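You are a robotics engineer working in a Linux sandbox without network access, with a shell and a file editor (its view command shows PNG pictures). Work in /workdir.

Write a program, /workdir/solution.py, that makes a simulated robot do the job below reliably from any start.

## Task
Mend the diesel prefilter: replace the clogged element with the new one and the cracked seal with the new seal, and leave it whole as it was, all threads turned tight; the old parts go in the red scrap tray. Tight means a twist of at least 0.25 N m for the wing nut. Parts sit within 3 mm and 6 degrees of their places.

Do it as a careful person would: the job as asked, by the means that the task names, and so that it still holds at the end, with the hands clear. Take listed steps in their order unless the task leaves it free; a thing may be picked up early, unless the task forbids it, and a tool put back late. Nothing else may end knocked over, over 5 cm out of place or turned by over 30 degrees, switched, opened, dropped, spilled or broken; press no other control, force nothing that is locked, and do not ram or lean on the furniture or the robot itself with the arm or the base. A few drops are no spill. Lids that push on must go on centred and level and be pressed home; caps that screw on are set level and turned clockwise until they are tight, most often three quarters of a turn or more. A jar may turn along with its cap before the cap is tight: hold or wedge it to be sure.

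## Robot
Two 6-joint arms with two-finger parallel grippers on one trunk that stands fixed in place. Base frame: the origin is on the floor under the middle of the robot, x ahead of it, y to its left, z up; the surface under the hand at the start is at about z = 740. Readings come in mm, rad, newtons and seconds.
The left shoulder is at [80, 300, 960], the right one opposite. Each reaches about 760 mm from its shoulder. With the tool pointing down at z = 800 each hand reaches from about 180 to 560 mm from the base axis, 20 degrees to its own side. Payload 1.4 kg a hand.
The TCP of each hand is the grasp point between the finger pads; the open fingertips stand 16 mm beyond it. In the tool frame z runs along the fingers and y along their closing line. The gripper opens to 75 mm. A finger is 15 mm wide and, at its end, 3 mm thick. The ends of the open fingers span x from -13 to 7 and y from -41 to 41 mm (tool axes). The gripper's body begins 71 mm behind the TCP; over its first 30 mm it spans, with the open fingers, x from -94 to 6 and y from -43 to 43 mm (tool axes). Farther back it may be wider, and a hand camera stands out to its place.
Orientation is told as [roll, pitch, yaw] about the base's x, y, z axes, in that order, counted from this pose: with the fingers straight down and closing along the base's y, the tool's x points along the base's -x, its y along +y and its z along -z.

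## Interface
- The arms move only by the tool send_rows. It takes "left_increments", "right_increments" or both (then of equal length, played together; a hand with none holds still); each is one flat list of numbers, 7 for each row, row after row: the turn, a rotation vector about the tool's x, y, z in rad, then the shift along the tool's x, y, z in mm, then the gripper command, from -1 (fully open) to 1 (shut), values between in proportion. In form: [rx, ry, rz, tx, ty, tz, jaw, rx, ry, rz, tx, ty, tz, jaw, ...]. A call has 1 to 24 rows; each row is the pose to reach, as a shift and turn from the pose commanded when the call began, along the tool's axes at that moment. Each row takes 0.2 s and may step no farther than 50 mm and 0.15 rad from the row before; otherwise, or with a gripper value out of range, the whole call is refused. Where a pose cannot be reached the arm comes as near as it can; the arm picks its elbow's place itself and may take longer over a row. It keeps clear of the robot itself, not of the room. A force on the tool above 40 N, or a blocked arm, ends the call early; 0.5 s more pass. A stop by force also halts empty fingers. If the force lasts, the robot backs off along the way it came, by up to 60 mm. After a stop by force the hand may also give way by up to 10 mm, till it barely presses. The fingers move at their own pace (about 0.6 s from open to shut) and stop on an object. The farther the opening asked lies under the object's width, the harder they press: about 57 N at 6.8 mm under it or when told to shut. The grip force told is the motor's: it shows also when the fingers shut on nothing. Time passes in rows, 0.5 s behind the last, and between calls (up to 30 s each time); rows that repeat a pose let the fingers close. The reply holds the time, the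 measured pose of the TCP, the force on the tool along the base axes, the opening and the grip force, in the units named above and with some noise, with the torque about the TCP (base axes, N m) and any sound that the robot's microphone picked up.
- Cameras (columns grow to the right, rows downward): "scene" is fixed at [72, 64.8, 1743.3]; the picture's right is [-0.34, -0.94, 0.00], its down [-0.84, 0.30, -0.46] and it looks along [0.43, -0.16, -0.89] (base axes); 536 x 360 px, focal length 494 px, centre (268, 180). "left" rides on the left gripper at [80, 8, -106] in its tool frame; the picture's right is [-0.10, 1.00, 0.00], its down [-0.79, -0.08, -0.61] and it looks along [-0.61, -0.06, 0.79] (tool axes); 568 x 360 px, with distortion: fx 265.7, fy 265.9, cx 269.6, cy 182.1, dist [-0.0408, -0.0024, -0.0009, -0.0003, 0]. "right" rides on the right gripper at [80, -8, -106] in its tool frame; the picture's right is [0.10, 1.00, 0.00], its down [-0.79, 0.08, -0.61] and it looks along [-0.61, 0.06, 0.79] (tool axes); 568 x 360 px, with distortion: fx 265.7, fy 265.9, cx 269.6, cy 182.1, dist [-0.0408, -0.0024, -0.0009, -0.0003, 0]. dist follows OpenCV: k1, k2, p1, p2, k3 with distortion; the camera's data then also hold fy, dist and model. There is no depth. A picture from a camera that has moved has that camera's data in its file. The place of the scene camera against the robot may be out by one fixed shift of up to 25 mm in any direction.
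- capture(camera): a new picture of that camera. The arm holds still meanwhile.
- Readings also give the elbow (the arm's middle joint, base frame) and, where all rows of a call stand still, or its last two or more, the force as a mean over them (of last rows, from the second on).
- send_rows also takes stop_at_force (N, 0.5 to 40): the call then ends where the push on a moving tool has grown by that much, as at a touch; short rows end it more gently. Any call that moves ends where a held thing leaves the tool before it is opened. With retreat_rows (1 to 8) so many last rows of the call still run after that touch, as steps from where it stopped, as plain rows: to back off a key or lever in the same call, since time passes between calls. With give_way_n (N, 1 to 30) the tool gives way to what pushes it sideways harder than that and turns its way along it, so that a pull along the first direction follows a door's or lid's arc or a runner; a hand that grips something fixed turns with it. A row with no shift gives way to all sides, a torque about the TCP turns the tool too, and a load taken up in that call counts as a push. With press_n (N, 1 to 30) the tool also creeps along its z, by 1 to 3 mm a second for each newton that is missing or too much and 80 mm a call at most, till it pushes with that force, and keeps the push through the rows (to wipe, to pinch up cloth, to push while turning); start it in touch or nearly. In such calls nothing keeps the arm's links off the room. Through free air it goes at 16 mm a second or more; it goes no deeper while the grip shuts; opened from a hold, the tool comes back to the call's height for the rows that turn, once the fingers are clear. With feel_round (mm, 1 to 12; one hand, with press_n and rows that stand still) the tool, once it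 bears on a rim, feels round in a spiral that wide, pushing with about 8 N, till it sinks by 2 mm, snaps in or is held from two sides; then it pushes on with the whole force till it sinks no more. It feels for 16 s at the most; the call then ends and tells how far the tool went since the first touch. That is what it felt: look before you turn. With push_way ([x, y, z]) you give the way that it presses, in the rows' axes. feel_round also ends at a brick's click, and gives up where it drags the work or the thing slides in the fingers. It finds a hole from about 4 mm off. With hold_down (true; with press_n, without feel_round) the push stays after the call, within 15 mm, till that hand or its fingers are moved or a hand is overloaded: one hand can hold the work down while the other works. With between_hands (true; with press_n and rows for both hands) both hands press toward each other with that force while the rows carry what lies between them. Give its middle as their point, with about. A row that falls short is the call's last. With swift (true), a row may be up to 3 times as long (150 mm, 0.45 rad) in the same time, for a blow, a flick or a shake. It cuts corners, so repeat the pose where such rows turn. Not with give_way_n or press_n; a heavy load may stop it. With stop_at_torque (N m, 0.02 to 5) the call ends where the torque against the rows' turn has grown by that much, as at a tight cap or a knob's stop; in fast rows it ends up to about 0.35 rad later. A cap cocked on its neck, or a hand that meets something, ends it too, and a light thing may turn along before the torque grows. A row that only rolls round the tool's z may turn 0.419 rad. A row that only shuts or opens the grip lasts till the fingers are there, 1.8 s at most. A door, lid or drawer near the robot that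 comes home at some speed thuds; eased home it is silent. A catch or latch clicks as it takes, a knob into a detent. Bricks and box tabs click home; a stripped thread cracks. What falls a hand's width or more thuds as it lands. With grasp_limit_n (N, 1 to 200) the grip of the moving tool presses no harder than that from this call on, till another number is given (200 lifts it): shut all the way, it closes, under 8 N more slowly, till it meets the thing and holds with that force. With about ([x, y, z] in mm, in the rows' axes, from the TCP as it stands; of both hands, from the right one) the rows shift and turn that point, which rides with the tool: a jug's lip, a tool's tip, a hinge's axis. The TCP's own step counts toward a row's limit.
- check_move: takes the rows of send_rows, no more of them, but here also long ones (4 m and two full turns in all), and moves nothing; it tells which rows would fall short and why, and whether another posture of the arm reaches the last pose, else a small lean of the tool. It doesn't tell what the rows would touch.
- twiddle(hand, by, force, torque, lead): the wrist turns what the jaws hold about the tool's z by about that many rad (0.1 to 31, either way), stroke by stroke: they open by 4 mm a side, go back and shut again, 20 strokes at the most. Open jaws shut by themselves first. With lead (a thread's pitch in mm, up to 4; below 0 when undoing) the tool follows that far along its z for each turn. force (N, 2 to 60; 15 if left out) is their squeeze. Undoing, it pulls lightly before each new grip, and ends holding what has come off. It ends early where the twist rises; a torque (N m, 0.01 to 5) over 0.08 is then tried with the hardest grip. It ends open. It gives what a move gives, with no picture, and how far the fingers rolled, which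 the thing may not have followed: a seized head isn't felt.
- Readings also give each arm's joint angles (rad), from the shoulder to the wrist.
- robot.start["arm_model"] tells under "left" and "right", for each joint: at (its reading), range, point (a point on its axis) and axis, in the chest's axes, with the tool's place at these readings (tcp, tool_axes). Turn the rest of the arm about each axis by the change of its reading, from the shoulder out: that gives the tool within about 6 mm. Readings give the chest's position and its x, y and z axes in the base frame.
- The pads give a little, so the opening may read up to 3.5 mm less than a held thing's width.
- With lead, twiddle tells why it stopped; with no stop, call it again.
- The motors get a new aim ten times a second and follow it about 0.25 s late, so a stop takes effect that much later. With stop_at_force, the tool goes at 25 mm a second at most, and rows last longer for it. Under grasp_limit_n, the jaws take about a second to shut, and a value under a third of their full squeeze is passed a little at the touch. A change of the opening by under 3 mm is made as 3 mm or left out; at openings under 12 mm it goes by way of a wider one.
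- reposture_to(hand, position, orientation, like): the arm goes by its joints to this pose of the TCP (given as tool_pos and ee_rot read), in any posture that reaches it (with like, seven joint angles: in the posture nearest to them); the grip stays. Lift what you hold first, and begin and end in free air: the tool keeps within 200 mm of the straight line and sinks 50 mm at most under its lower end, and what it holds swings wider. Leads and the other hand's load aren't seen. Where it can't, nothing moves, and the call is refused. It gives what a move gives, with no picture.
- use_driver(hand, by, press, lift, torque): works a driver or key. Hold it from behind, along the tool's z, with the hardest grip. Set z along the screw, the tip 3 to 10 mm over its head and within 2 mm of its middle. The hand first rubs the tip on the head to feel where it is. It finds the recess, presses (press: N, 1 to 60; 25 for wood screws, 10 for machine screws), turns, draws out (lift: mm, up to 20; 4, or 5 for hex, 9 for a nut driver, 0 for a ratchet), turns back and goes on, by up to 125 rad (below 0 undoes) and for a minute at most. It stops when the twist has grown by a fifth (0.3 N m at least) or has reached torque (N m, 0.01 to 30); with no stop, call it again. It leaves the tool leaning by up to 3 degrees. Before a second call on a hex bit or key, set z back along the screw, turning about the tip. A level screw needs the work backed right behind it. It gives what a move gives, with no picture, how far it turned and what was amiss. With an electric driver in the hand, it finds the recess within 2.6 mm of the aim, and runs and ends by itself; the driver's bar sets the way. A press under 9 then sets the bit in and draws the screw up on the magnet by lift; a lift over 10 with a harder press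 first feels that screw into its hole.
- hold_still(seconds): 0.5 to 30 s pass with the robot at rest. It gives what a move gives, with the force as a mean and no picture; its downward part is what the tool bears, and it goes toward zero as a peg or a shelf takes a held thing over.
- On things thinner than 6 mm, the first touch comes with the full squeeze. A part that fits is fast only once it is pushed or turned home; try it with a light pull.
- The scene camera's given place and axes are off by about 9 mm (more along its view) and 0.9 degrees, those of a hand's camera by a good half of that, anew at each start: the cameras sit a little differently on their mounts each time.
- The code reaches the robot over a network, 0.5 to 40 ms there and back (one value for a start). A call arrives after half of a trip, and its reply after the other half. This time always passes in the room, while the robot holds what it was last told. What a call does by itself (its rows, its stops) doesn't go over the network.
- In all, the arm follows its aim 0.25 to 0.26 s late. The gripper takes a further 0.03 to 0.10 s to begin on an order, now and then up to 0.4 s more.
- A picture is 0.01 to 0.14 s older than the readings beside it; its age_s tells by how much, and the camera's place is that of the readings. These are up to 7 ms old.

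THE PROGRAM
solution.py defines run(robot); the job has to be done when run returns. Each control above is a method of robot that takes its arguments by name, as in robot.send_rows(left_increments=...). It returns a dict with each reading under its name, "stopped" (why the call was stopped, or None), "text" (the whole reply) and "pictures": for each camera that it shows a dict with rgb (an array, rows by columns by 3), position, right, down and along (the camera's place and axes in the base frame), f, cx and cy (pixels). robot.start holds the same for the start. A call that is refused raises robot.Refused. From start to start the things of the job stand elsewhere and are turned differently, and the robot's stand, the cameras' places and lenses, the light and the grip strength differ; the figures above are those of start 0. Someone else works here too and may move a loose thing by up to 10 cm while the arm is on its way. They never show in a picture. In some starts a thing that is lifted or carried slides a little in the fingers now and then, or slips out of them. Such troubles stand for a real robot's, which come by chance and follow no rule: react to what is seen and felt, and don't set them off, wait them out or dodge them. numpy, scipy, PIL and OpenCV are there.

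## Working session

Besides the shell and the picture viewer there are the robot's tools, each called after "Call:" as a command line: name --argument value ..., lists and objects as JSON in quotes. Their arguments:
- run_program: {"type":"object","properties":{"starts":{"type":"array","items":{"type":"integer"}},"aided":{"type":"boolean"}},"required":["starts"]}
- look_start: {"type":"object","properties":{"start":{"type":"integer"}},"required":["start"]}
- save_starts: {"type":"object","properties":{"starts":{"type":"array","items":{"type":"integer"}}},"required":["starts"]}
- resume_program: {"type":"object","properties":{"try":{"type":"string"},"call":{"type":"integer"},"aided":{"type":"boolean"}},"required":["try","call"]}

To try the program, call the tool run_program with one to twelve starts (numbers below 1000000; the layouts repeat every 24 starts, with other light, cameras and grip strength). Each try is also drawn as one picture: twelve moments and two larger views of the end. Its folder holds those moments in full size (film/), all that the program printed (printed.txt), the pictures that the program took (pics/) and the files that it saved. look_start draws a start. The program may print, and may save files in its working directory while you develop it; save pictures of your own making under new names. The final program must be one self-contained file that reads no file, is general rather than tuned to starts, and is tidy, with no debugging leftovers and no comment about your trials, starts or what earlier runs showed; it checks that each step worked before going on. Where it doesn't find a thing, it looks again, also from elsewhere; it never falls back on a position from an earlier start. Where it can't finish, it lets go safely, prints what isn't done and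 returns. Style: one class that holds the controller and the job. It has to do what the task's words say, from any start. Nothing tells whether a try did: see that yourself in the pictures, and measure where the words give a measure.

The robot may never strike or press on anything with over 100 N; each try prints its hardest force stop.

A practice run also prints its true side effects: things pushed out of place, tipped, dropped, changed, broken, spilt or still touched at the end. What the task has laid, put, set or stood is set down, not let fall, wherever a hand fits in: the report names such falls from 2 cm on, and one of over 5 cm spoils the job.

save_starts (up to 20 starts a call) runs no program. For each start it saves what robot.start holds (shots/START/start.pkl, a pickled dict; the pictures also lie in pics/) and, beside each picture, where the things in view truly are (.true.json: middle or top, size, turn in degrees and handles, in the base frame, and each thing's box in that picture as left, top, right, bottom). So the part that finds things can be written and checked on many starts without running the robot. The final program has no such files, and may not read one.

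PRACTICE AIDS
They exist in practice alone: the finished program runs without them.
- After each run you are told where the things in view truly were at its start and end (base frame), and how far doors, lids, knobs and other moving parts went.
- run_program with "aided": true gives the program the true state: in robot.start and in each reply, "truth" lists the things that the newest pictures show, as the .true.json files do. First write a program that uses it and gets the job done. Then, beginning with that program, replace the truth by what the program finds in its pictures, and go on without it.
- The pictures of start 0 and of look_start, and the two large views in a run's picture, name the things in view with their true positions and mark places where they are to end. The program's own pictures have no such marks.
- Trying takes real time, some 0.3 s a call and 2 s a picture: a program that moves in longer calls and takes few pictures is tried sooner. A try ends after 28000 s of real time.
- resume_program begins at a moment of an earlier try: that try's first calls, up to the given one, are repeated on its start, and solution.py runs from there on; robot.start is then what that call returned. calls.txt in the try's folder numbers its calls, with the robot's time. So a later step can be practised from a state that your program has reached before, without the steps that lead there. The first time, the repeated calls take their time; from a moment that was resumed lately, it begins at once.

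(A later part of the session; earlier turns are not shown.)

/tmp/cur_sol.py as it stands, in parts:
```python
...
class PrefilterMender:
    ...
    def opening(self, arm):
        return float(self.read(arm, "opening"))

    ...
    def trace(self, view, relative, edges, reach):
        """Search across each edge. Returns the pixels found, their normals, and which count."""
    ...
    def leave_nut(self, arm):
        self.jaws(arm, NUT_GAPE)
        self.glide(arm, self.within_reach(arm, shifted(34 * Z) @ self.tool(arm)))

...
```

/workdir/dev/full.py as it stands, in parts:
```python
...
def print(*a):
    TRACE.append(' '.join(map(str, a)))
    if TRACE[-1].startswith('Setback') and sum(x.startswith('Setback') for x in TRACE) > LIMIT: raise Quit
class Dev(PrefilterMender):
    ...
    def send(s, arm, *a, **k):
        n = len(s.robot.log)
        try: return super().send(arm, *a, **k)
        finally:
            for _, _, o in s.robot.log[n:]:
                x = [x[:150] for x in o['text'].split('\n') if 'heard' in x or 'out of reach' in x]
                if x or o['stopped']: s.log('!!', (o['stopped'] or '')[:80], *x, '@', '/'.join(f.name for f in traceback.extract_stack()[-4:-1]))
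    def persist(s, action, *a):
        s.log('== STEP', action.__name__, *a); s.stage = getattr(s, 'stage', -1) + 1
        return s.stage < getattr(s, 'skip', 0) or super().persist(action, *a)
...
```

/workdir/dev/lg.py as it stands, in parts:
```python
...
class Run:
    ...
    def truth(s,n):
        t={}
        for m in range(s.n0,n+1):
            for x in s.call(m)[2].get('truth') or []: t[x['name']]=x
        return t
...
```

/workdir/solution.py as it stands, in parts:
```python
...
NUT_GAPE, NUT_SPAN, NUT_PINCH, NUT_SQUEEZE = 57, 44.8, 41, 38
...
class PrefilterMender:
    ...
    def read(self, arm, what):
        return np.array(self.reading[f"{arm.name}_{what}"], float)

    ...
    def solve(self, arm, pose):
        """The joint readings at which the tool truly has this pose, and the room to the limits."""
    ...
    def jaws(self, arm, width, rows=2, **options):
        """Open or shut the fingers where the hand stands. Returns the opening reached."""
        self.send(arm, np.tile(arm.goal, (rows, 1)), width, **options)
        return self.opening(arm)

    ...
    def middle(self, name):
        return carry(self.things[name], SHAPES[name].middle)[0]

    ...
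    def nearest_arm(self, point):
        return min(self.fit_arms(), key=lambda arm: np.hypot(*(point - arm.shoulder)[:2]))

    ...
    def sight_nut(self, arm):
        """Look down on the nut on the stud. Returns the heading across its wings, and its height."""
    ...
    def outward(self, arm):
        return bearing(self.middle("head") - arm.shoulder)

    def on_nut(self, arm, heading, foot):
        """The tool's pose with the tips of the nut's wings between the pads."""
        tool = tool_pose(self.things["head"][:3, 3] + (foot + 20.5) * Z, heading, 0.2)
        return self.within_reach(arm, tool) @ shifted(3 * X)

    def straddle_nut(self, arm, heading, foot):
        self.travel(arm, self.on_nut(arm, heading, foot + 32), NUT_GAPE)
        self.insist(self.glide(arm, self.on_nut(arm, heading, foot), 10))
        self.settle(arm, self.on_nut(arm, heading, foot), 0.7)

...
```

```bash
cd /workdir && cat > dev/xt.py <<'E'

class Dev(Dev):
    def mend(s):
        super().mend()
        s.setbacks = 0
        arm = s.nearest_arm(s.middle('head')); end = s.outward(arm) - np.pi / 2
        heading, foot = s.sight_nut(arm)
        h = end + (heading - end - 0.25) % np.pi + 0.25
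        s.straddle_nut(arm, h, foot)
        def yaw():
            s.robot.capture(camera=arm.name); return s.robot.truth['wing nut']['yaw']
        y0 = yaw(); z0 = s.robot.truth['wing nut']['foot_top_z'][0]
        s.jaws(arm, NUT_SQUEEZE, grasp_limit_n=200)
        out = []
        for k in range(1, 20):
            s.send(arm, s.solve(arm, s.on_nut(arm, np.full(3, h - 0.02 * k), foot))[0])
            d = (yaw() - y0 + 180) % 360 - 180; m = s.read(arm, 'wrist_torque')[2]
            out.append('%.2f/%.1f' % (m, d))
            if abs(d) > 3 or abs(m) > 0.85: break
        print('TWIST', z0, *out)
E
dev/mk full.py xt.py
```

```text
(no output)
```

Call:
run_program --starts '[264,265,266,267,268,269,270,271,272,273,274,275]' --aided true

```text
start 264: the program ran to its end; ended at 943 s after 555 calls; force stops 0; side effects: pf nut is still touched; picture: runs/082_start264/film.png
truly, at the start (base frame, mm): new seal middle [472.0, -271.0, 755.0], turned -96.0 degrees; new element middle [381.0, -235.0, 770.0], turned 101.0 degrees; filter bowl middle [500.0, -150.0, 842.0], turned -90.0 degrees; wing nut middle [500.0, -150.0, 899.0], turned -90.0 degrees; clogged element middle [500.0, -150.0, 833.0], turned -90.0 degrees; cracked seal middle [500.0, -150.0, 793.0], turned -90.0 degrees; scrap top [500.0, 120.0, 744.0], turned -90.0 degrees; seal rest middle [472.0, -271.0, 746.0], turned -96.0 degrees; red scrap tray middle [500.0, 120.0, 755.0], turned -90.0 degrees; leaflet middle [735.0, -116.0, 873.0], turned -79.0 degrees
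truly, at the end (base frame, mm): new seal middle [500.0, -150.0, 793.0], turned -142.0 degrees; new element middle [500.0, -150.0, 833.0], turned 131.0 degrees; element collar middle [500.0, -150.0, 872.0], turned -169.0 degrees; filter bowl middle [501.0, -150.0, 842.0], turned -94.0 degrees; wing nut middle [500.0, -150.0, 900.0], turned 55.0 degrees; clogged element middle [487.0, 71.0, 774.0], turned -64.0 degrees; cracked seal middle [500.0, 134.0, 747.0], turned 156.0 degrees; scrap top [500.0, 120.0, 744.0], turned -90.0 degrees; seal rest middle [471.0, -270.0, 746.0], turned -97.0 degrees; leaflet middle [735.0, -116.0, 873.0], turned -79.0 degrees; red scrap tray middle [500.0, 120.0, 755.0], turned -90.0 degrees
t=943 Setback: the collar or something near it has moved | The filter is mended.

start 265: the program ran to its end; ended at 914 s after 534 calls; force stops 0; side effects: pf nut is still touched; picture: runs/082_start265/film.png
truly, at the start (base frame, mm): new seal middle [419.0, -300.0, 755.0], turned -125.0 degrees; new element middle [442.0, -158.0, 770.0], turned 75.0 degrees; filter bowl middle [400.0, -50.0, 842.0], turned -90.0 degrees; wing nut middle [400.0, -50.0, 899.0], turned -90.0 degrees; clogged element middle [400.0, -50.0, 833.0], turned -90.0 degrees; cracked seal middle [400.0, -50.0, 793.0], turned -90.0 degrees; scrap top [400.0, 220.0, 744.0], turned -90.0 degrees; seal rest middle [419.0, -300.0, 746.0], turned -125.0 degrees; red scrap tray middle [400.0, 220.0, 755.0], turned -90.0 degrees; leaflet middle [666.0, -55.0, 873.0], turned -91.0 degrees
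truly, at the end (base frame, mm): new seal middle [400.0, -50.0, 793.0], turned -79.0 degrees; new element middle [401.0, -50.0, 833.0], turned -78.0 degrees; filter bowl middle [400.0, -50.0, 842.0], turned -154.0 degrees; wing nut middle [400.0, -50.0, 900.0], turned 67.0 degrees; clogged element middle [405.0, 263.0, 774.0], turned 161.0 degrees; cracked seal middle [402.0, 172.0, 747.0], turned 122.0 degrees; scrap top [400.0, 220.0, 744.0], turned -90.0 degrees; leaflet middle [666.0, -55.0, 873.0], turned -91.0 degrees; seal rest middle [418.0, -300.0, 746.0], turned -125.0 degrees; red scrap tray middle [400.0, 220.0, 755.0], turned -90.0 degrees
t=914 The filter is mended.

start 266: the program ran to its end; ended at 895 s after 522 calls; force stops 0; side effects: pf nut is still touched; picture: runs/082_start266/film.png
truly, at the start (base frame, mm): new seal middle [486.0, -179.0, 755.0], turned -99.0 degrees; new element middle [475.0, 150.0, 770.0], turned -39.0 degrees; element collar middle [450.0, 50.0, 872.0], turned -90.0 degrees; filter bowl middle [450.0, 50.0, 842.0], turned -90.0 degrees; wing nut middle [450.0, 50.0, 899.0], turned -90.0 degrees; clogged element middle [450.0, 50.0, 833.0], turned -90.0 degrees; cracked seal middle [450.0, 50.0, 793.0], turned -90.0 degrees; scrap top [450.0, 320.0, 744.0], turned -90.0 degrees; red scrap tray middle [450.0, 320.0, 755.0], turned -90.0 degrees; seal rest middle [486.0, -179.0, 746.0], turned -99.0 degrees; leaflet middle [675.0, 84.0, 873.0], turned -102.0 degrees
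truly, at the end (base frame, mm): new seal middle [450.0, 50.0, 793.0], turned -69.0 degrees; new element middle [450.0, 50.0, 833.0], turned 97.0 degrees; filter bowl middle [451.0, 50.0, 842.0], turned -93.0 degrees; wing nut middle [450.0, 50.0, 900.0], turned -2.0 degrees; clogged element middle [452.0, 367.0, 774.0], turned 169.0 degrees; leaflet middle [675.0, 84.0, 873.0], turned -102.0 degrees; seal rest middle [486.0, -179.0, 746.0], turned -99.0 degrees; red scrap tray middle [450.0, 320.0, 755.0], turned -90.0 degrees
t=895 The filter is mended.

start 267: the program ran to its end; ended at 890 s after 528 calls; force stops 0; side effects: pf nut is still touched; picture: runs/082_start267/film.png
truly, at the start (base frame, mm): new seal middle [270.0, -262.0, 755.0], turned -112.0 degrees; new element middle [286.0, -176.0, 770.0], turned 70.0 degrees; element collar middle [400.0, -100.0, 872.0], turned -90.0 degrees; filter bowl middle [400.0, -100.0, 842.0], turned -90.0 degrees; wing nut middle [400.0, -100.0, 899.0], turned -90.0 degrees; clogged element middle [400.0, -100.0, 833.0], turned -90.0 degrees; cracked seal middle [400.0, -100.0, 793.0], turned -90.0 degrees; scrap top [400.0, 170.0, 744.0], turned -90.0 degrees; red scrap tray middle [400.0, 170.0, 755.0], turned -90.0 degrees; seal rest middle [270.0, -262.0, 746.0], turned -112.0 degrees; leaflet middle [652.0, -167.0, 873.0], turned -74.0 degrees
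truly, at the end (base frame, mm): new seal middle [400.0, -100.0, 793.0], turned -172.0 degrees; new element middle [401.0, -100.0, 833.0], turned -94.0 degrees; element collar middle [400.0, -100.0, 872.0], turned -86.0 degrees; filter bowl middle [400.0, -100.0, 842.0], turned -100.0 degrees; wing nut middle [400.0, -100.0, 900.0], turned -150.0 degrees; clogged element middle [381.0, 123.0, 774.0], turned -70.0 degrees; cracked seal middle [392.0, 198.0, 747.0], turned -72.0 degrees; scrap top [400.0, 170.0, 744.0], turned -90.0 degrees; seal rest middle [270.0, -262.0, 746.0], turned -112.0 degrees; leaflet middle [652.0, -167.0, 873.0], turned -74.0 degrees; red scrap tray middle [400.0, 170.0, 755.0], turned -90.0 degrees
t=890 The filter is mended.

start 268: the program ran to its end; ended at 910 s after 513 calls; force stops 0; side effects: pf nut is still touched; picture: runs/082_start268/film.png
truly, at the start (base frame, mm): new seal middle [246.0, -221.0, 755.0], turned -63.0 degrees; new element middle [356.0, -201.0, 770.0], turned -28.0 degrees; element collar middle [400.0, -100.0, 872.0], turned -90.0 degrees; filter bowl middle [400.0, -100.0, 842.0], turned -90.0 degrees; wing nut middle [400.0, -100.0, 899.0], turned -90.0 degrees; clogged element middle [400.0, -100.0, 833.0], turned -90.0 degrees; cracked seal middle [400.0, -100.0, 793.0], turned -90.0 degrees; scrap top [400.0, 170.0, 744.0], turned -90.0 degrees; red scrap tray middle [400.0, 170.0, 755.0], turned -90.0 degrees; seal rest middle [246.0, -221.0, 746.0], turned -63.0 degrees; leaflet middle [689.0, 24.0, 873.0], turned -98.0 degrees
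truly, at the end (base frame, mm): new seal middle [400.0, -100.0, 793.0], turned 130.0 degrees; new element middle [400.0, -100.0, 833.0], turned -59.0 degrees; element collar middle [400.0, -99.0, 872.0], turned 74.0 degrees; filter bowl middle [401.0, -101.0, 842.0], turned 137.0 degrees; wing nut middle [400.0, -100.0, 900.0], turned -158.0 degrees; clogged element middle [403.0, 122.0, 774.0], turned -76.0 degrees; cracked seal middle [402.0, 193.0, 747.0], turned -93.0 degrees; scrap top [400.0, 170.0, 744.0], turned -90.0 degrees; seal rest middle [246.0, -220.0, 746.0], turned -62.0 degrees; red scrap tray middle [400.0, 170.0, 755.0], turned -90.0 degrees; leaflet middle [689.0, 24.0, 873.0], turned -98.0 degrees
t=910 The filter is mended.

start 269: the program ran to its end; ended at 967 s after 591 calls; force stops 0; side effects: pf nut is still touched; picture: runs/082_start269/film.png
truly, at the start (base frame, mm): new seal middle [394.0, -293.0, 755.0], turned -56.0 degrees; new element middle [473.0, -279.0, 770.0], turned -89.0 degrees; element collar middle [450.0, -150.0, 872.0], turned -90.0 degrees; filter bowl middle [450.0, -150.0, 842.0], turned -90.0 degrees; wing nut middle [450.0, -150.0, 899.0], turned -90.0 degrees; clogged element middle [450.0, -150.0, 833.0], turned -90.0 degrees; cracked seal middle [450.0, -150.0, 793.0], turned -90.0 degrees; scrap top [450.0, 120.0, 744.0], turned -90.0 degrees; seal rest middle [394.0, -293.0, 746.0], turned -56.0 degrees; red scrap tray middle [450.0, 120.0, 755.0], turned -90.0 degrees; leaflet middle [647.0, -279.0, 873.0], turned -82.0 degrees
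truly, at the end (base frame, mm): new seal middle [450.0, -150.0, 793.0], turned -70.0 degrees; new element middle [450.0, -150.0, 833.0], turned -89.0 degrees; element collar middle [450.0, -150.0, 872.0], turned -89.0 degrees; filter bowl middle [451.0, -150.0, 842.0], turned -89.0 degrees; wing nut middle [450.0, -150.0, 900.0], turned -164.0 degrees; clogged element middle [435.0, 73.0, 774.0], turned -59.0 degrees; cracked seal middle [451.0, 140.0, 747.0], turned 163.0 degrees; scrap top [450.0, 120.0, 744.0], turned -90.0 degrees; seal rest middle [394.0, -293.0, 746.0], turned -56.0 degrees; leaflet middle [647.0, -279.0, 873.0], turned -82.0 degrees; red scrap tray middle [450.0, 120.0, 755.0], turned -90.0 degrees
t=967 Setback: the bowl does not go over the stud | The filter is mended.

start 270: the program ran to its end; ended at 1029 s after 609 calls; force stops 0; side effects: pf nut is still touched; picture: runs/082_start270/film.png
truly, at the start (base frame, mm): new seal middle [303.0, -242.0, 755.0], turned -121.0 degrees; new element middle [426.0, -324.0, 770.0], turned 15.0 degrees; element collar middle [400.0, -150.0, 872.0], turned -90.0 degrees; filter bowl middle [400.0, -150.0, 842.0], turned -90.0 degrees; wing nut middle [400.0, -150.0, 899.0], turned -90.0 degrees; clogged element middle [400.0, -150.0, 833.0], turned -90.0 degrees; cracked seal middle [400.0, -150.0, 793.0], turned -90.0 degrees; scrap top [400.0, 120.0, 744.0], turned -90.0 degrees; seal rest middle [303.0, -242.0, 746.0], turned -121.0 degrees; red scrap tray middle [400.0, 120.0, 755.0], turned -90.0 degrees; leaflet middle [677.0, -70.0, 873.0], turned -93.0 degrees
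truly, at the end (base frame, mm): new seal middle [400.0, -150.0, 793.0], turned -80.0 degrees; new element middle [401.0, -150.0, 833.0], turned 53.0 degrees; filter bowl middle [400.0, -150.0, 842.0], turned -148.0 degrees; wing nut middle [400.0, -150.0, 900.0], turned -155.0 degrees; clogged element middle [409.0, 77.0, 774.0], turned -76.0 degrees; cracked seal middle [408.0, 168.0, 747.0], turned -133.0 degrees; scrap top [400.0, 120.0, 744.0], turned -90.0 degrees; seal rest middle [305.0, -245.0, 746.0], turned -125.0 degrees; leaflet middle [677.0, -70.0, 873.0], turned -93.0 degrees; red scrap tray middle [400.0, 120.0, 755.0], turned -90.0 degrees
t=1029 Setback: the bowl has slipped out of the fingers | Setback: the fingers did not get hold of the collar | Setback: the fingers did not get hold of the collar | The filter is mended.

start 271: the program ran to its end; ended at 993 s after 573 calls; force stops 0; side effects: pf nut is still touched; picture: runs/082_start271/film.png
truly, at the start (base frame, mm): new seal middle [263.0, -232.0, 755.0], turned -75.0 degrees; new element middle [537.0, -311.0, 770.0], turned 70.0 degrees; element collar middle [450.0, -150.0, 872.0], turned -90.0 degrees; filter bowl middle [450.0, -150.0, 842.0], turned -90.0 degrees; wing nut middle [450.0, -150.0, 899.0], turned -90.0 degrees; clogged element middle [450.0, -150.0, 833.0], turned -90.0 degrees; cracked seal middle [450.0, -150.0, 793.0], turned -90.0 degrees; scrap top [450.0, 120.0, 744.0], turned -90.0 degrees; seal rest middle [263.0, -232.0, 746.0], turned -75.0 degrees; red scrap tray middle [450.0, 120.0, 755.0], turned -90.0 degrees; leaflet middle [721.0, -115.0, 873.0], turned -91.0 degrees
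truly, at the end (base frame, mm): new seal middle [450.0, -150.0, 793.0], turned 76.0 degrees; new element middle [451.0, -150.0, 833.0], turned 72.0 degrees; element collar middle [450.0, -150.0, 872.0], turned 105.0 degrees; filter bowl middle [450.0, -151.0, 842.0], turned -91.0 degrees; wing nut middle [450.0, -150.0, 900.0], turned -169.0 degrees; clogged element middle [437.0, 77.0, 774.0], turned -60.0 degrees; cracked seal middle [467.0, 144.0, 747.0], turned -68.0 degrees; scrap top [450.0, 120.0, 744.0], turned -90.0 degrees; seal rest middle [264.0, -232.0, 746.0], turned -75.0 degrees; leaflet middle [721.0, -115.0, 873.0], turned -91.0 degrees; red scrap tray middle [450.0, 120.0, 755.0], turned -90.0 degrees
t=993 Setback: the old seal has slipped out of the fingers | The filter is mended.

start 272: the program ran to its end; ended at 926 s after 532 calls; force stops 0; side effects: pf nut is still touched; picture: runs/082_start272/film.png
truly, at the start (base frame, mm): new seal middle [288.0, -197.0, 755.0], turned -93.0 degrees; new element middle [544.0, -343.0, 770.0], turned -120.0 degrees; element collar middle [450.0, -50.0, 872.0], turned -90.0 degrees; filter bowl middle [450.0, -50.0, 842.0], turned -90.0 degrees; wing nut middle [450.0, -50.0, 899.0], turned -90.0 degrees; clogged element middle [450.0, -50.0, 833.0], turned -90.0 degrees; cracked seal middle [450.0, -50.0, 793.0], turned -90.0 degrees; scrap top [450.0, 220.0, 744.0], turned -90.0 degrees; red scrap tray middle [450.0, 220.0, 755.0], turned -90.0 degrees; seal rest middle [288.0, -197.0, 746.0], turned -93.0 degrees; leaflet middle [744.0, 29.0, 873.0], turned -100.0 degrees
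truly, at the end (base frame, mm): new seal middle [450.0, -50.0, 793.0], turned -22.0 degrees; new element middle [451.0, -50.0, 833.0], turned 132.0 degrees; element collar middle [450.0, -49.0, 872.0], turned -94.0 degrees; filter bowl middle [450.0, -50.0, 842.0], turned 100.0 degrees; wing nut middle [450.0, -50.0, 900.0], turned -161.0 degrees; clogged element middle [460.0, 263.0, 774.0], turned -17.0 degrees; cracked seal middle [456.0, 193.0, 747.0], turned -37.0 degrees; scrap top [450.0, 220.0, 744.0], turned -90.0 degrees; seal rest middle [285.0, -197.0, 746.0], turned -89.0 degrees; leaflet middle [744.0, 29.0, 873.0], turned -100.0 degrees; red scrap tray middle [450.0, 220.0, 755.0], turned -90.0 degrees
t=926 The filter is mended.

start 273: the program ran to its end; ended at 873 s after 521 calls; force stops 0; side effects: pf nut is still touched; picture: runs/082_start273/film.png
truly, at the start (base frame, mm): new seal middle [272.0, -164.0, 755.0], turned -69.0 degrees; new element middle [321.0, -71.0, 770.0], turned 42.0 degrees; element collar middle [450.0, -50.0, 872.0], turned -90.0 degrees; filter bowl middle [450.0, -50.0, 842.0], turned -90.0 degrees; wing nut middle [450.0, -50.0, 899.0], turned -90.0 degrees; clogged element middle [450.0, -50.0, 833.0], turned -90.0 degrees; cracked seal middle [450.0, -50.0, 793.0], turned -90.0 degrees; scrap top [450.0, 220.0, 744.0], turned -90.0 degrees; red scrap tray middle [450.0, 220.0, 755.0], turned -90.0 degrees; seal rest middle [272.0, -164.0, 746.0], turned -69.0 degrees; leaflet middle [698.0, 33.0, 873.0], turned -105.0 degrees
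truly, at the end (base frame, mm): new seal middle [450.0, -50.0, 793.0], turned -176.0 degrees; new element middle [451.0, -50.0, 833.0], turned 56.0 degrees; element collar middle [451.0, -50.0, 872.0], turned 74.0 degrees; filter bowl middle [451.0, -50.0, 842.0], turned -92.0 degrees; wing nut middle [450.0, -50.0, 900.0], turned -150.0 degrees; clogged element middle [452.0, 267.0, 774.0], turned -107.0 degrees; cracked seal middle [468.0, 198.0, 747.0], turned -52.0 degrees; scrap top [450.0, 220.0, 744.0], turned -90.0 degrees; seal rest middle [271.0, -164.0, 746.0], turned -70.0 degrees; leaflet middle [698.0, 33.0, 873.0], turned -105.0 degrees; red scrap tray middle [450.0, 220.0, 755.0], turned -90.0 degrees
t=873 The filter is mended.

start 274: the program ran to its end; ended at 909 s after 544 calls; force stops 0; side effects: pf nut is still touched; picture: runs/082_start274/film.png
truly, at the start (base frame, mm): new seal middle [266.0, -325.0, 755.0], turned -100.0 degrees; new element middle [440.0, -109.0, 770.0], turned -172.0 degrees; element collar middle [350.0, -150.0, 872.0], turned -90.0 degrees; filter bowl middle [350.0, -150.0, 842.0], turned -90.0 degrees; wing nut middle [350.0, -150.0, 899.0], turned -90.0 degrees; clogged element middle [350.0, -150.0, 833.0], turned -90.0 degrees; cracked seal middle [350.0, -150.0, 793.0], turned -90.0 degrees; scrap top [350.0, 120.0, 744.0], turned -90.0 degrees; seal rest middle [266.0, -325.0, 746.0], turned -100.0 degrees; red scrap tray middle [350.0, 120.0, 755.0], turned -90.0 degrees; leaflet middle [624.0, -110.0, 873.0], turned -97.0 degrees
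truly, at the end (base frame, mm): new seal middle [350.0, -150.0, 793.0], turned 94.0 degrees; new element middle [350.0, -150.0, 833.0], turned 23.0 degrees; filter bowl middle [350.0, -151.0, 842.0], turned 130.0 degrees; wing nut middle [350.0, -150.0, 900.0], turned -151.0 degrees; clogged element middle [350.0, 72.0, 774.0], turned 89.0 degrees; cracked seal middle [354.0, 169.0, 747.0], turned 3.0 degrees; scrap top [350.0, 120.0, 744.0], turned -90.0 degrees; seal rest middle [267.0, -325.0, 746.0], turned -99.0 degrees; leaflet middle [624.0, -110.0, 873.0], turned -97.0 degrees; red scrap tray middle [350.0, 120.0, 755.0], turned -90.0 degrees
t=909 Setback: the new seal has slipped out of the fingers | Setback: the new element or something near it has moved | The filter is mended.

start 275: the program ran to its end; ended at 905 s after 518 calls; force stops 0; side effects: pf nut is still touched; picture: runs/082_start275/film.png
truly, at the start (base frame, mm): new seal middle [490.0, -374.0, 755.0], turned -72.0 degrees; new element middle [406.0, -264.0, 770.0], turned -155.0 degrees; filter bowl middle [500.0, -150.0, 842.0], turned -90.0 degrees; wing nut middle [500.0, -150.0, 899.0], turned -90.0 degrees; clogged element middle [500.0, -150.0, 833.0], turned -90.0 degrees; cracked seal middle [500.0, -150.0, 793.0], turned -90.0 degrees; scrap top [500.0, 120.0, 744.0], turned -90.0 degrees; seal rest middle [490.0, -374.0, 746.0], turned -72.0 degrees; red scrap tray middle [500.0, 120.0, 755.0], turned -90.0 degrees; leaflet middle [708.0, -65.0, 873.0], turned -99.0 degrees
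truly, at the end (base frame, mm): new seal middle [500.0, -150.0, 793.0], turned -74.0 degrees; new element middle [500.0, -150.0, 833.0], turned 57.0 degrees; element collar middle [500.0, -150.0, 872.0], turned -33.0 degrees; filter bowl middle [501.0, -150.0, 842.0], turned -93.0 degrees; wing nut middle [500.0, -150.0, 900.0], turned 55.0 degrees; clogged element middle [488.0, 71.0, 774.0], turned -63.0 degrees; cracked seal middle [524.0, 166.0, 747.0], turned -58.0 degrees; scrap top [500.0, 120.0, 744.0], turned -90.0 degrees; leaflet middle [708.0, -65.0, 873.0], turned -99.0 degrees; seal rest middle [490.0, -374.0, 746.0], turned -72.0 degrees; red scrap tray middle [500.0, 120.0, 755.0], turned -90.0 degrees
t=905 The filter is mended.
```

```bash
cd /workdir && cat src/[1-9]*.py > solution.py && md5sum solution.py && for d in runs/082_*; do echo ${d: -3} $(grep TWIST $d/trace.txt); done; dev/tb 082 0 170 8
```

```text
b316b0fed83f203ebda6cf3fd19c7cab  solution.py
264 TWIST 888.0 0.15/0.0 0.31/0.0 0.42/0.0 0.45/-1.0 0.47/-2.0 0.57/-3.0 0.52/-4.0
265 TWIST 888.0 0.35/0.0 0.36/0.0 0.43/0.0 0.37/-1.0 0.52/-1.0 0.56/-2.0 0.63/-3.0 0.59/-3.0 0.67/-4.0
266 TWIST 888.0 0.20/0.0 0.31/0.0 0.43/0.0 0.45/-1.0 0.50/-2.0 0.53/-3.0 0.60/-4.0
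267 TWIST 888.0 0.16/-1.0 0.30/-1.0 0.48/-1.0 0.59/-2.0 0.56/-2.0 0.60/-3.0 0.62/-4.0
268 TWIST 888.0 0.18/0.0 0.30/0.0 0.43/0.0 0.55/0.0 0.64/-1.0 0.60/-2.0 0.60/-3.0 0.66/-4.0
269 TWIST 888.0 0.19/0.0 0.30/0.0 0.41/-1.0 0.41/-2.0 0.46/-3.0 0.47/-4.0
270 TWIST 888.0 0.23/0.0 0.31/0.0 0.43/0.0 0.51/-1.0 0.57/-1.0 0.54/-2.0 0.58/-2.0 0.65/-3.0 0.61/-4.0
271 TWIST 888.0 0.20/0.0 0.30/0.0 0.44/0.0 0.47/-1.0 0.55/-2.0 0.59/-3.0 0.59/-4.0
272 TWIST 888.0 0.20/0.0 0.33/0.0 0.51/0.0 0.60/-1.0 0.56/-1.0 0.63/-1.0 0.65/-2.0 0.63/-2.0 0.66/-3.0 0.73/-4.0
273 TWIST 888.0 0.15/0.0 0.25/0.0 0.30/-1.0 0.36/-2.0 0.35/-2.0 0.39/-3.0 0.45/-4.0
274 TWIST 888.0 0.13/0.0 0.28/0.0 0.41/-1.0 0.40/-2.0 0.42/-3.0 0.52/-4.0
275 TWIST 888.0 0.12/0.0 0.23/0.0 0.43/-1.0 0.50/-2.0 0.46/-3.0 0.48/-3.0 0.57/-4.0
## 082_start264
211 t359 settle FAILED [0.66 0.3  2.31]
231 t392 settle FAILED [0.91 0.89 1.96]
281 t465 settle FAILED [0.61 0.7  0.52]
338 t553 settle FAILED [-0.75 -0.18 -0.03]
Setback: the collar or something near it has moved
## 082_start265
290 t486 settle FAILED [0.83 0.21 3.32]
## 082_start266
225 t385 settle FAILED [-0.08 -0.12  3.1 ]
412 t657 settle FAILED [-0.85  0.16  0.94]
## 082_start267
## 082_start268
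## 082_start269
416 t650 settle FAILED [-0.68  0.79  2.69]
430 t662 settle FAILED [-2.6   2.   -3.03]
Setback: the bowl does not go over the stud
## 082_start270
105 t178 settle FAILED [-0.84 -0.23  0.4 ]
171 t313 !! stopped in row 17 (right hand): the held thing left the tool; the commanded pose heard: thud @ bring_over/travel/follow_route
Setback: the bowl has slipped out of the fingers
Setback: the fingers did not get hold of the collar
256 t436 settle FAILED [-1.06  0.01 -1.23]
Setback: the fingers did not get hold of the collar
## 082_start271
233 t392 !! stopped in row 5 (left hand): the held thing left the tool; the commanded pose i @ pick/pick/glide
Setback: the old seal has slipped out of the fingers
270 t458 settle FAILED [0.87 0.41 1.7 ]
429 t708 settle FAILED [ 0.52  0.1  -2.93]
460 t748 settle FAILED [0.68 0.22 0.73]
## 082_start272
275 t453 settle FAILED [ 0.92 -1.08  1.89]
329 t555 settle FAILED [-0.68  0.44  3.19]
357 t594 settle FAILED [1.29 0.53 3.8 ]
## 082_start273
62 t76 settle FAILED [0.98 0.38 1.21]
230 t383 settle FAILED [-0.02 -0.09  1.51]
406 t639 settle FAILED [-0.6  -0.25  1.46]
## 082_start274
254 t416 !! stopped in row 4 (right hand): the held thing left the tool; the commanded pose  @ pick/pick/glide
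Setback: the new seal has slipped out of the fingers
284 t459 settle FAILED [-0.42 -0.47  0.13]
289 t463 settle FAILED [1.29 1.35 1.64]
Setback: the new element or something near it has moved
353 t558 settle FAILED [-0.68 -0.64  0.8 ]
411 t638 settle FAILED [-0.77 -0.18 -1.17]
## 082_start275
```

```bash
cd /workdir; cat > /tmp/tq.py <<'E'
import sys,glob,os,gc; sys.path.insert(0,'/workdir/dev')
from lg import *
for d in sorted(glob.glob('/workdir/runs/08[02]_*')):
    r=Run(os.path.basename(d)); out=[]; L=r.D['log']; free=[]; back=[]
    for i,(m,k,o) in enumerate(L):
        h='left' if 'left_increments' in k else 'right'
        if k.get('stop_at_torque',0)==0.15 and not o['stopped']: free.append(o[h+'_wrist_torque'][2]); back.append(L[i-1][2][h+'_wrist_torque'][2])
        if k.get('stop_at_torque',0)>0.2:
            p=L[i-1][2]
            out.append(f"{h[0]} F {p[h+'_finger_force']:.0f} open {p[h+'_opening']:.1f}>{o[h+'_opening']:.1f} ask {k['stop_at_torque']:.2f} M0 {p[h+'_wrist_torque'][2]:.2f} turned {np.degrees(o[h+'_ee_rot'][2]-p[h+'_ee_rot'][2]):.1f} {(o['stopped'] or '')[11:17]}")
    tw=[l for l in open(d+'/trace.txt') if l.startswith('TWIST')]
    est=''
    if tw:
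        a=np.array([list(map(float,x.split('/'))) for x in tw[0].split()[2:]]); a=a[a[:,1]<=-2]; est='FINAL %.2f'%np.mean(a[:,0]+.045*a[:,1])
    print(d[-3:],'free %.2f+-%.2f back %.2f'%(np.mean(free),np.std(free),np.mean(back)),est,' | '.join(out)); del r,L; gc.collect()
E
python /tmp/tq.py
```

```text
241 free 0.10+-0.03 back -0.02  r F 49 open 44.6>44.6 ask 0.47 M0 -0.02 turned -30.9  | r F 50 open 44.6>44.6 ask 0.47 M0 0.04 turned -7.5 row 9 
249 free 0.08+-0.03 back -0.02  r F 50 open 44.8>44.8 ask 0.47 M0 -0.02 turned -6.7 row 7 
250 free 0.09+-0.03 back 0.01  r F 56 open 44.8>44.8 ask 0.50 M0 0.00 turned -8.0 row 9 
251 free 0.09+-0.02 back -0.01  r F 59 open 44.8>44.8 ask 0.50 M0 -0.01 turned -3.7 row 5 
252 free 0.09+-0.04 back -0.02  r F 53 open 44.8>44.8 ask 0.50 M0 -0.01 turned -6.4 row 8 
253 free 0.09+-0.03 back -0.03  l F 57 open 44.6>44.6 ask 0.50 M0 0.03 turned -7.4 row 8 
254 free 0.08+-0.04 back -0.03  l F 54 open 44.5>44.5 ask 0.50 M0 0.02 turned -1.1 row 3 
255 free 0.11+-0.03 back 0.00  l F 54 open 44.8>44.8 ask 0.50 M0 -0.02 turned -2.0 row 3 
256 free 0.10+-0.02 back -0.02  r F 57 open 44.6>44.6 ask 0.50 M0 0.07 turned -9.9 row 11
257 free 0.11+-0.03 back -0.00  l F 44 open 44.6>44.6 ask 0.41 M0 -0.05 turned -4.0 row 6 
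258 free 0.08+-0.03 back -0.02  r F 55 open 44.7>44.7 ask 0.50 M0 0.07 turned -9.5 row 10
259 free 0.08+-0.03 back 0.00  r F 49 open 44.7>44.7 ask 0.47 M0 0.06 turned -4.7 row 6 
264 free 0.08+-0.04 back -0.02 FINAL 0.39 r F 56 open 44.5>44.5 ask 0.50 M0 -0.04 turned -7.1 row 8 
265 free 0.10+-0.04 back -0.04 FINAL 0.48 r F 50 open 44.7>44.7 ask 0.47 M0 0.01 turned -7.7 row 9 
266 free 0.09+-0.03 back -0.01 FINAL 0.41 l F 59 open 44.6>44.6 ask 0.50 M0 -0.02 turned -4.2 row 7 
267 free 0.09+-0.01 back 0.00 FINAL 0.47 r F 53 open 44.5>44.5 ask 0.50 M0 0.03 turned -6.3 row 7 
268 free 0.08+-0.02 back -0.00 FINAL 0.49 r F 56 open 44.5>44.5 ask 0.50 M0 -0.07 turned -8.9 row 10
269 free 0.08+-0.02 back -0.01 FINAL 0.31 r F 54 open 44.7>44.7 ask 0.50 M0 0.07 turned -5.4 row 7 
270 free 0.06+-0.03 back -0.01 FINAL 0.47 r F 44 open 44.5>44.5 ask 0.42 M0 0.01 turned -9.1 row 10
271 free 0.11+-0.03 back -0.01 FINAL 0.44 r F 59 open 44.4>44.4 ask 0.50 M0 -0.12 turned -8.8 row 10
272 free 0.08+-0.05 back -0.02 FINAL 0.54 r F 58 open 44.8>44.8 ask 0.50 M0 0.00 turned -12.5 row 13
273 free 0.09+-0.03 back 0.01 FINAL 0.26 r F 39 open 44.7>44.7 ask 0.38 M0 0.01 turned -0.6 row 3 
274 free 0.11+-0.02 back 0.01 FINAL 0.31 r F 56 open 44.7>44.7 ask 0.50 M0 0.06 turned -2.6 row 4 
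275 free 0.08+-0.04 back -0.01 FINAL 0.37 r F 58 open 44.8>44.8 ask 0.50 M0 -0.04 turned -5.1 row 7 
```

```bash
cd /workdir && cat > dev/xu.py <<'E'

class Dev(Dev):
    def mend(s):
        s.persist(s.survey); s.setbacks = 0
        arm = s.nearest_arm(s.middle('head')); end = s.outward(arm) - np.pi / 2
        def yaw():
            s.robot.capture(camera=arm.name); return s.robot.truth['wing nut']['yaw']
        for rep in range(2):
            heading, foot = s.sight_nut(arm)
            h = end + (heading - end - 0.25) % np.pi + 0.25
            s.straddle_nut(arm, h, foot)
            y0 = yaw(); s.jaws(arm, NUT_SQUEEZE, grasp_limit_n=200); o0 = s.opening(arm); F = s.read(arm, 'finger_force')
            out = []
            for k in range(1, 34):
                st = s.send(arm, s.solve(arm, s.on_nut(arm, np.full(3, h - 0.02 * k), foot))[0])
                t = s.reading['text']
                d = (yaw() - y0 + 180) % 360 - 180; m = s.read(arm, 'wrist_torque')[2]
                out.append('%.2f/%.0f/%.1f' % (m, -d, s.opening(arm) - o0) + ('HEARD' if 'heard' in t else '') + ('STOP' if st else ''))
                if m > 1.05 or s.opening(arm) < o0 - 1.5 or 'heard' in t: break
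            s.leave_nut(arm)
            print('TWIST F%.0f' % F, y0, *out, 'end', yaw())
E
dev/mk full.py xu.py
```

```text
(no output)
```

Call:
run_program --starts '[273,270,257,156,241,271]' --aided true

```text
start 273: the program ran to its end; ended at 164 s after 207 calls; force stops 0; side effects: none; picture: runs/083_start273/film.png
truly, at the start (base frame, mm): new seal middle [272.0, -164.0, 755.0], turned -69.0 degrees; new element middle [321.0, -71.0, 770.0], turned 42.0 degrees; element collar middle [450.0, -50.0, 872.0], turned -90.0 degrees; filter bowl middle [450.0, -50.0, 842.0], turned -90.0 degrees; wing nut middle [450.0, -50.0, 899.0], turned -90.0 degrees; clogged element middle [450.0, -50.0, 833.0], turned -90.0 degrees; cracked seal middle [450.0, -50.0, 793.0], turned -90.0 degrees; scrap top [450.0, 220.0, 744.0], turned -90.0 degrees; red scrap tray middle [450.0, 220.0, 755.0], turned -90.0 degrees; seal rest middle [272.0, -164.0, 746.0], turned -69.0 degrees; leaflet middle [698.0, 33.0, 873.0], turned -105.0 degrees
truly, at the end (base frame, mm): new seal middle [272.0, -164.0, 755.0], turned -69.0 degrees; new element middle [321.0, -71.0, 770.0], turned 42.0 degrees; filter bowl middle [450.0, -50.0, 842.0], turned -97.0 degrees; wing nut middle [450.0, -50.0, 899.0], turned -157.0 degrees; clogged element middle [450.0, -50.0, 833.0], turned -90.0 degrees; cracked seal middle [450.0, -50.0, 793.0], turned -92.0 degrees; scrap top [450.0, 220.0, 744.0], turned -90.0 degrees; leaflet middle [698.0, 33.0, 873.0], turned -105.0 degrees; seal rest middle [272.0, -164.0, 746.0], turned -69.0 degrees; red scrap tray middle [450.0, 220.0, 755.0], turned -90.0 degrees
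t=164

start 270: the program ran to its end; ended at 165 s after 205 calls; force stops 0; side effects: none; picture: runs/083_start270/film.png
truly, at the start (base frame, mm): new seal middle [303.0, -242.0, 755.0], turned -121.0 degrees; new element middle [426.0, -324.0, 770.0], turned 15.0 degrees; element collar middle [400.0, -150.0, 872.0], turned -90.0 degrees; filter bowl middle [400.0, -150.0, 842.0], turned -90.0 degrees; wing nut middle [400.0, -150.0, 899.0], turned -90.0 degrees; clogged element middle [400.0, -150.0, 833.0], turned -90.0 degrees; cracked seal middle [400.0, -150.0, 793.0], turned -90.0 degrees; scrap top [400.0, 120.0, 744.0], turned -90.0 degrees; seal rest middle [303.0, -242.0, 746.0], turned -121.0 degrees; red scrap tray middle [400.0, 120.0, 755.0], turned -90.0 degrees; leaflet middle [677.0, -70.0, 873.0], turned -93.0 degrees
truly, at the end (base frame, mm): new seal middle [303.0, -242.0, 755.0], turned -121.0 degrees; new element middle [426.0, -324.0, 770.0], turned 15.0 degrees; filter bowl middle [401.0, -150.0, 842.0], turned -97.0 degrees; wing nut middle [400.0, -150.0, 899.0], turned -159.0 degrees; clogged element middle [400.0, -150.0, 833.0], turned -90.0 degrees; cracked seal middle [400.0, -150.0, 793.0], turned -92.0 degrees; scrap top [400.0, 120.0, 744.0], turned -90.0 degrees; seal rest middle [303.0, -242.0, 746.0], turned -121.0 degrees; leaflet middle [677.0, -70.0, 873.0], turned -93.0 degrees; red scrap tray middle [400.0, 120.0, 755.0], turned -90.0 degrees
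t=165

start 257: the program ran to its end; ended at 170 s after 208 calls; force stops 0; side effects: none; picture: runs/083_start257/film.png
truly, at the start (base frame, mm): new seal middle [458.0, -102.0, 755.0], turned -60.0 degrees; new element middle [476.0, -238.0, 770.0], turned 29.0 degrees; element collar middle [450.0, 50.0, 872.0], turned -90.0 degrees; filter bowl middle [450.0, 50.0, 842.0], turned -90.0 degrees; wing nut middle [450.0, 50.0, 899.0], turned -90.0 degrees; clogged element middle [450.0, 50.0, 833.0], turned -90.0 degrees; cracked seal middle [450.0, 50.0, 793.0], turned -90.0 degrees; scrap top [450.0, 320.0, 744.0], turned -90.0 degrees; red scrap tray middle [450.0, 320.0, 755.0], turned -90.0 degrees; seal rest middle [458.0, -102.0, 746.0], turned -60.0 degrees; leaflet middle [672.0, 172.0, 873.0], turned -94.0 degrees
truly, at the end (base frame, mm): new seal middle [458.0, -102.0, 755.0], turned -60.0 degrees; new element middle [476.0, -238.0, 770.0], turned 29.0 degrees; filter bowl middle [451.0, 50.0, 842.0], turned -95.0 degrees; wing nut middle [450.0, 50.0, 899.0], turned -158.0 degrees; clogged element middle [450.0, 50.0, 833.0], turned -90.0 degrees; cracked seal middle [450.0, 50.0, 793.0], turned -91.0 degrees; scrap top [450.0, 320.0, 744.0], turned -90.0 degrees; seal rest middle [458.0, -102.0, 746.0], turned -60.0 degrees; leaflet middle [672.0, 172.0, 873.0], turned -94.0 degrees; red scrap tray middle [450.0, 320.0, 755.0], turned -90.0 degrees
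t=170

start 156: the program ran to its end; ended at 162 s after 203 calls; force stops 0; side effects: none; picture: runs/083_start156/film.png
truly, at the start (base frame, mm): new seal middle [456.0, -384.0, 755.0], turned -124.0 degrees; new element middle [504.0, -156.0, 770.0], turned -99.0 degrees; element collar middle [400.0, -150.0, 872.0], turned -90.0 degrees; filter bowl middle [400.0, -150.0, 842.0], turned -90.0 degrees; wing nut middle [400.0, -150.0, 899.0], turned -90.0 degrees; clogged element middle [400.0, -150.0, 833.0], turned -90.0 degrees; cracked seal middle [400.0, -150.0, 793.0], turned -90.0 degrees; scrap top [400.0, 120.0, 744.0], turned -90.0 degrees; seal rest middle [456.0, -384.0, 746.0], turned -124.0 degrees; red scrap tray middle [400.0, 120.0, 755.0], turned -90.0 degrees; leaflet middle [683.0, -221.0, 873.0], turned -90.0 degrees
truly, at the end (base frame, mm): new seal middle [456.0, -384.0, 755.0], turned -124.0 degrees; new element middle [504.0, -156.0, 770.0], turned -99.0 degrees; filter bowl middle [400.0, -150.0, 842.0], turned -96.0 degrees; wing nut middle [400.0, -150.0, 899.0], turned -157.0 degrees; clogged element middle [400.0, -150.0, 833.0], turned -90.0 degrees; cracked seal middle [400.0, -150.0, 793.0], turned -91.0 degrees; scrap top [400.0, 120.0, 744.0], turned -90.0 degrees; leaflet middle [683.0, -221.0, 873.0], turned -90.0 degrees; seal rest middle [456.0, -384.0, 746.0], turned -124.0 degrees; red scrap tray middle [400.0, 120.0, 755.0], turned -90.0 degrees
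t=162

start 241: the program ran to its end; ended at 168 s after 205 calls; force stops 0; side effects: none; picture: runs/083_start241/film.png
truly, at the start (base frame, mm): new seal middle [419.0, -300.0, 755.0], turned -125.0 degrees; new element middle [442.0, -158.0, 770.0], turned 75.0 degrees; filter bowl middle [400.0, -50.0, 842.0], turned -90.0 degrees; wing nut middle [400.0, -50.0, 899.0], turned -90.0 degrees; clogged element middle [400.0, -50.0, 833.0], turned -90.0 degrees; cracked seal middle [400.0, -50.0, 793.0], turned -90.0 degrees; scrap top [400.0, 220.0, 744.0], turned -90.0 degrees; seal rest middle [419.0, -300.0, 746.0], turned -125.0 degrees; red scrap tray middle [400.0, 220.0, 755.0], turned -90.0 degrees; leaflet middle [666.0, -55.0, 873.0], turned -91.0 degrees
truly, at the end (base frame, mm): new seal middle [419.0, -300.0, 755.0], turned -125.0 degrees; new element middle [442.0, -158.0, 770.0], turned 75.0 degrees; filter bowl middle [400.0, -50.0, 842.0], turned -97.0 degrees; wing nut middle [400.0, -50.0, 899.0], turned -159.0 degrees; clogged element middle [400.0, -50.0, 833.0], turned -90.0 degrees; cracked seal middle [400.0, -50.0, 793.0], turned -92.0 degrees; scrap top [400.0, 220.0, 744.0], turned -90.0 degrees; leaflet middle [666.0, -55.0, 873.0], turned -91.0 degrees; seal rest middle [419.0, -300.0, 746.0], turned -125.0 degrees; red scrap tray middle [400.0, 220.0, 755.0], turned -90.0 degrees
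t=168

start 271: the program ran to its end; ended at 177 s after 213 calls; force stops 0; side effects: none; picture: runs/083_start271/film.png
truly, at the start (base frame, mm): new seal middle [263.0, -232.0, 755.0], turned -75.0 degrees; new element middle [537.0, -311.0, 770.0], turned 70.0 degrees; element collar middle [450.0, -150.0, 872.0], turned -90.0 degrees; filter bowl middle [450.0, -150.0, 842.0], turned -90.0 degrees; wing nut middle [450.0, -150.0, 899.0], turned -90.0 degrees; clogged element middle [450.0, -150.0, 833.0], turned -90.0 degrees; cracked seal middle [450.0, -150.0, 793.0], turned -90.0 degrees; scrap top [450.0, 120.0, 744.0], turned -90.0 degrees; seal rest middle [263.0, -232.0, 746.0], turned -75.0 degrees; red scrap tray middle [450.0, 120.0, 755.0], turned -90.0 degrees; leaflet middle [721.0, -115.0, 873.0], turned -91.0 degrees
truly, at the end (base frame, mm): new seal middle [263.0, -232.0, 755.0], turned -75.0 degrees; new element middle [537.0, -311.0, 770.0], turned 70.0 degrees; filter bowl middle [450.0, -150.0, 842.0], turned -97.0 degrees; wing nut middle [450.0, -150.0, 899.0], turned -159.0 degrees; clogged element middle [450.0, -150.0, 833.0], turned -90.0 degrees; cracked seal middle [450.0, -150.0, 793.0], turned -92.0 degrees; scrap top [450.0, 120.0, 744.0], turned -90.0 degrees; seal rest middle [263.0, -232.0, 746.0], turned -75.0 degrees; leaflet middle [721.0, -115.0, 873.0], turned -91.0 degrees; red scrap tray middle [450.0, 120.0, 755.0], turned -90.0 degrees
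t=177
```

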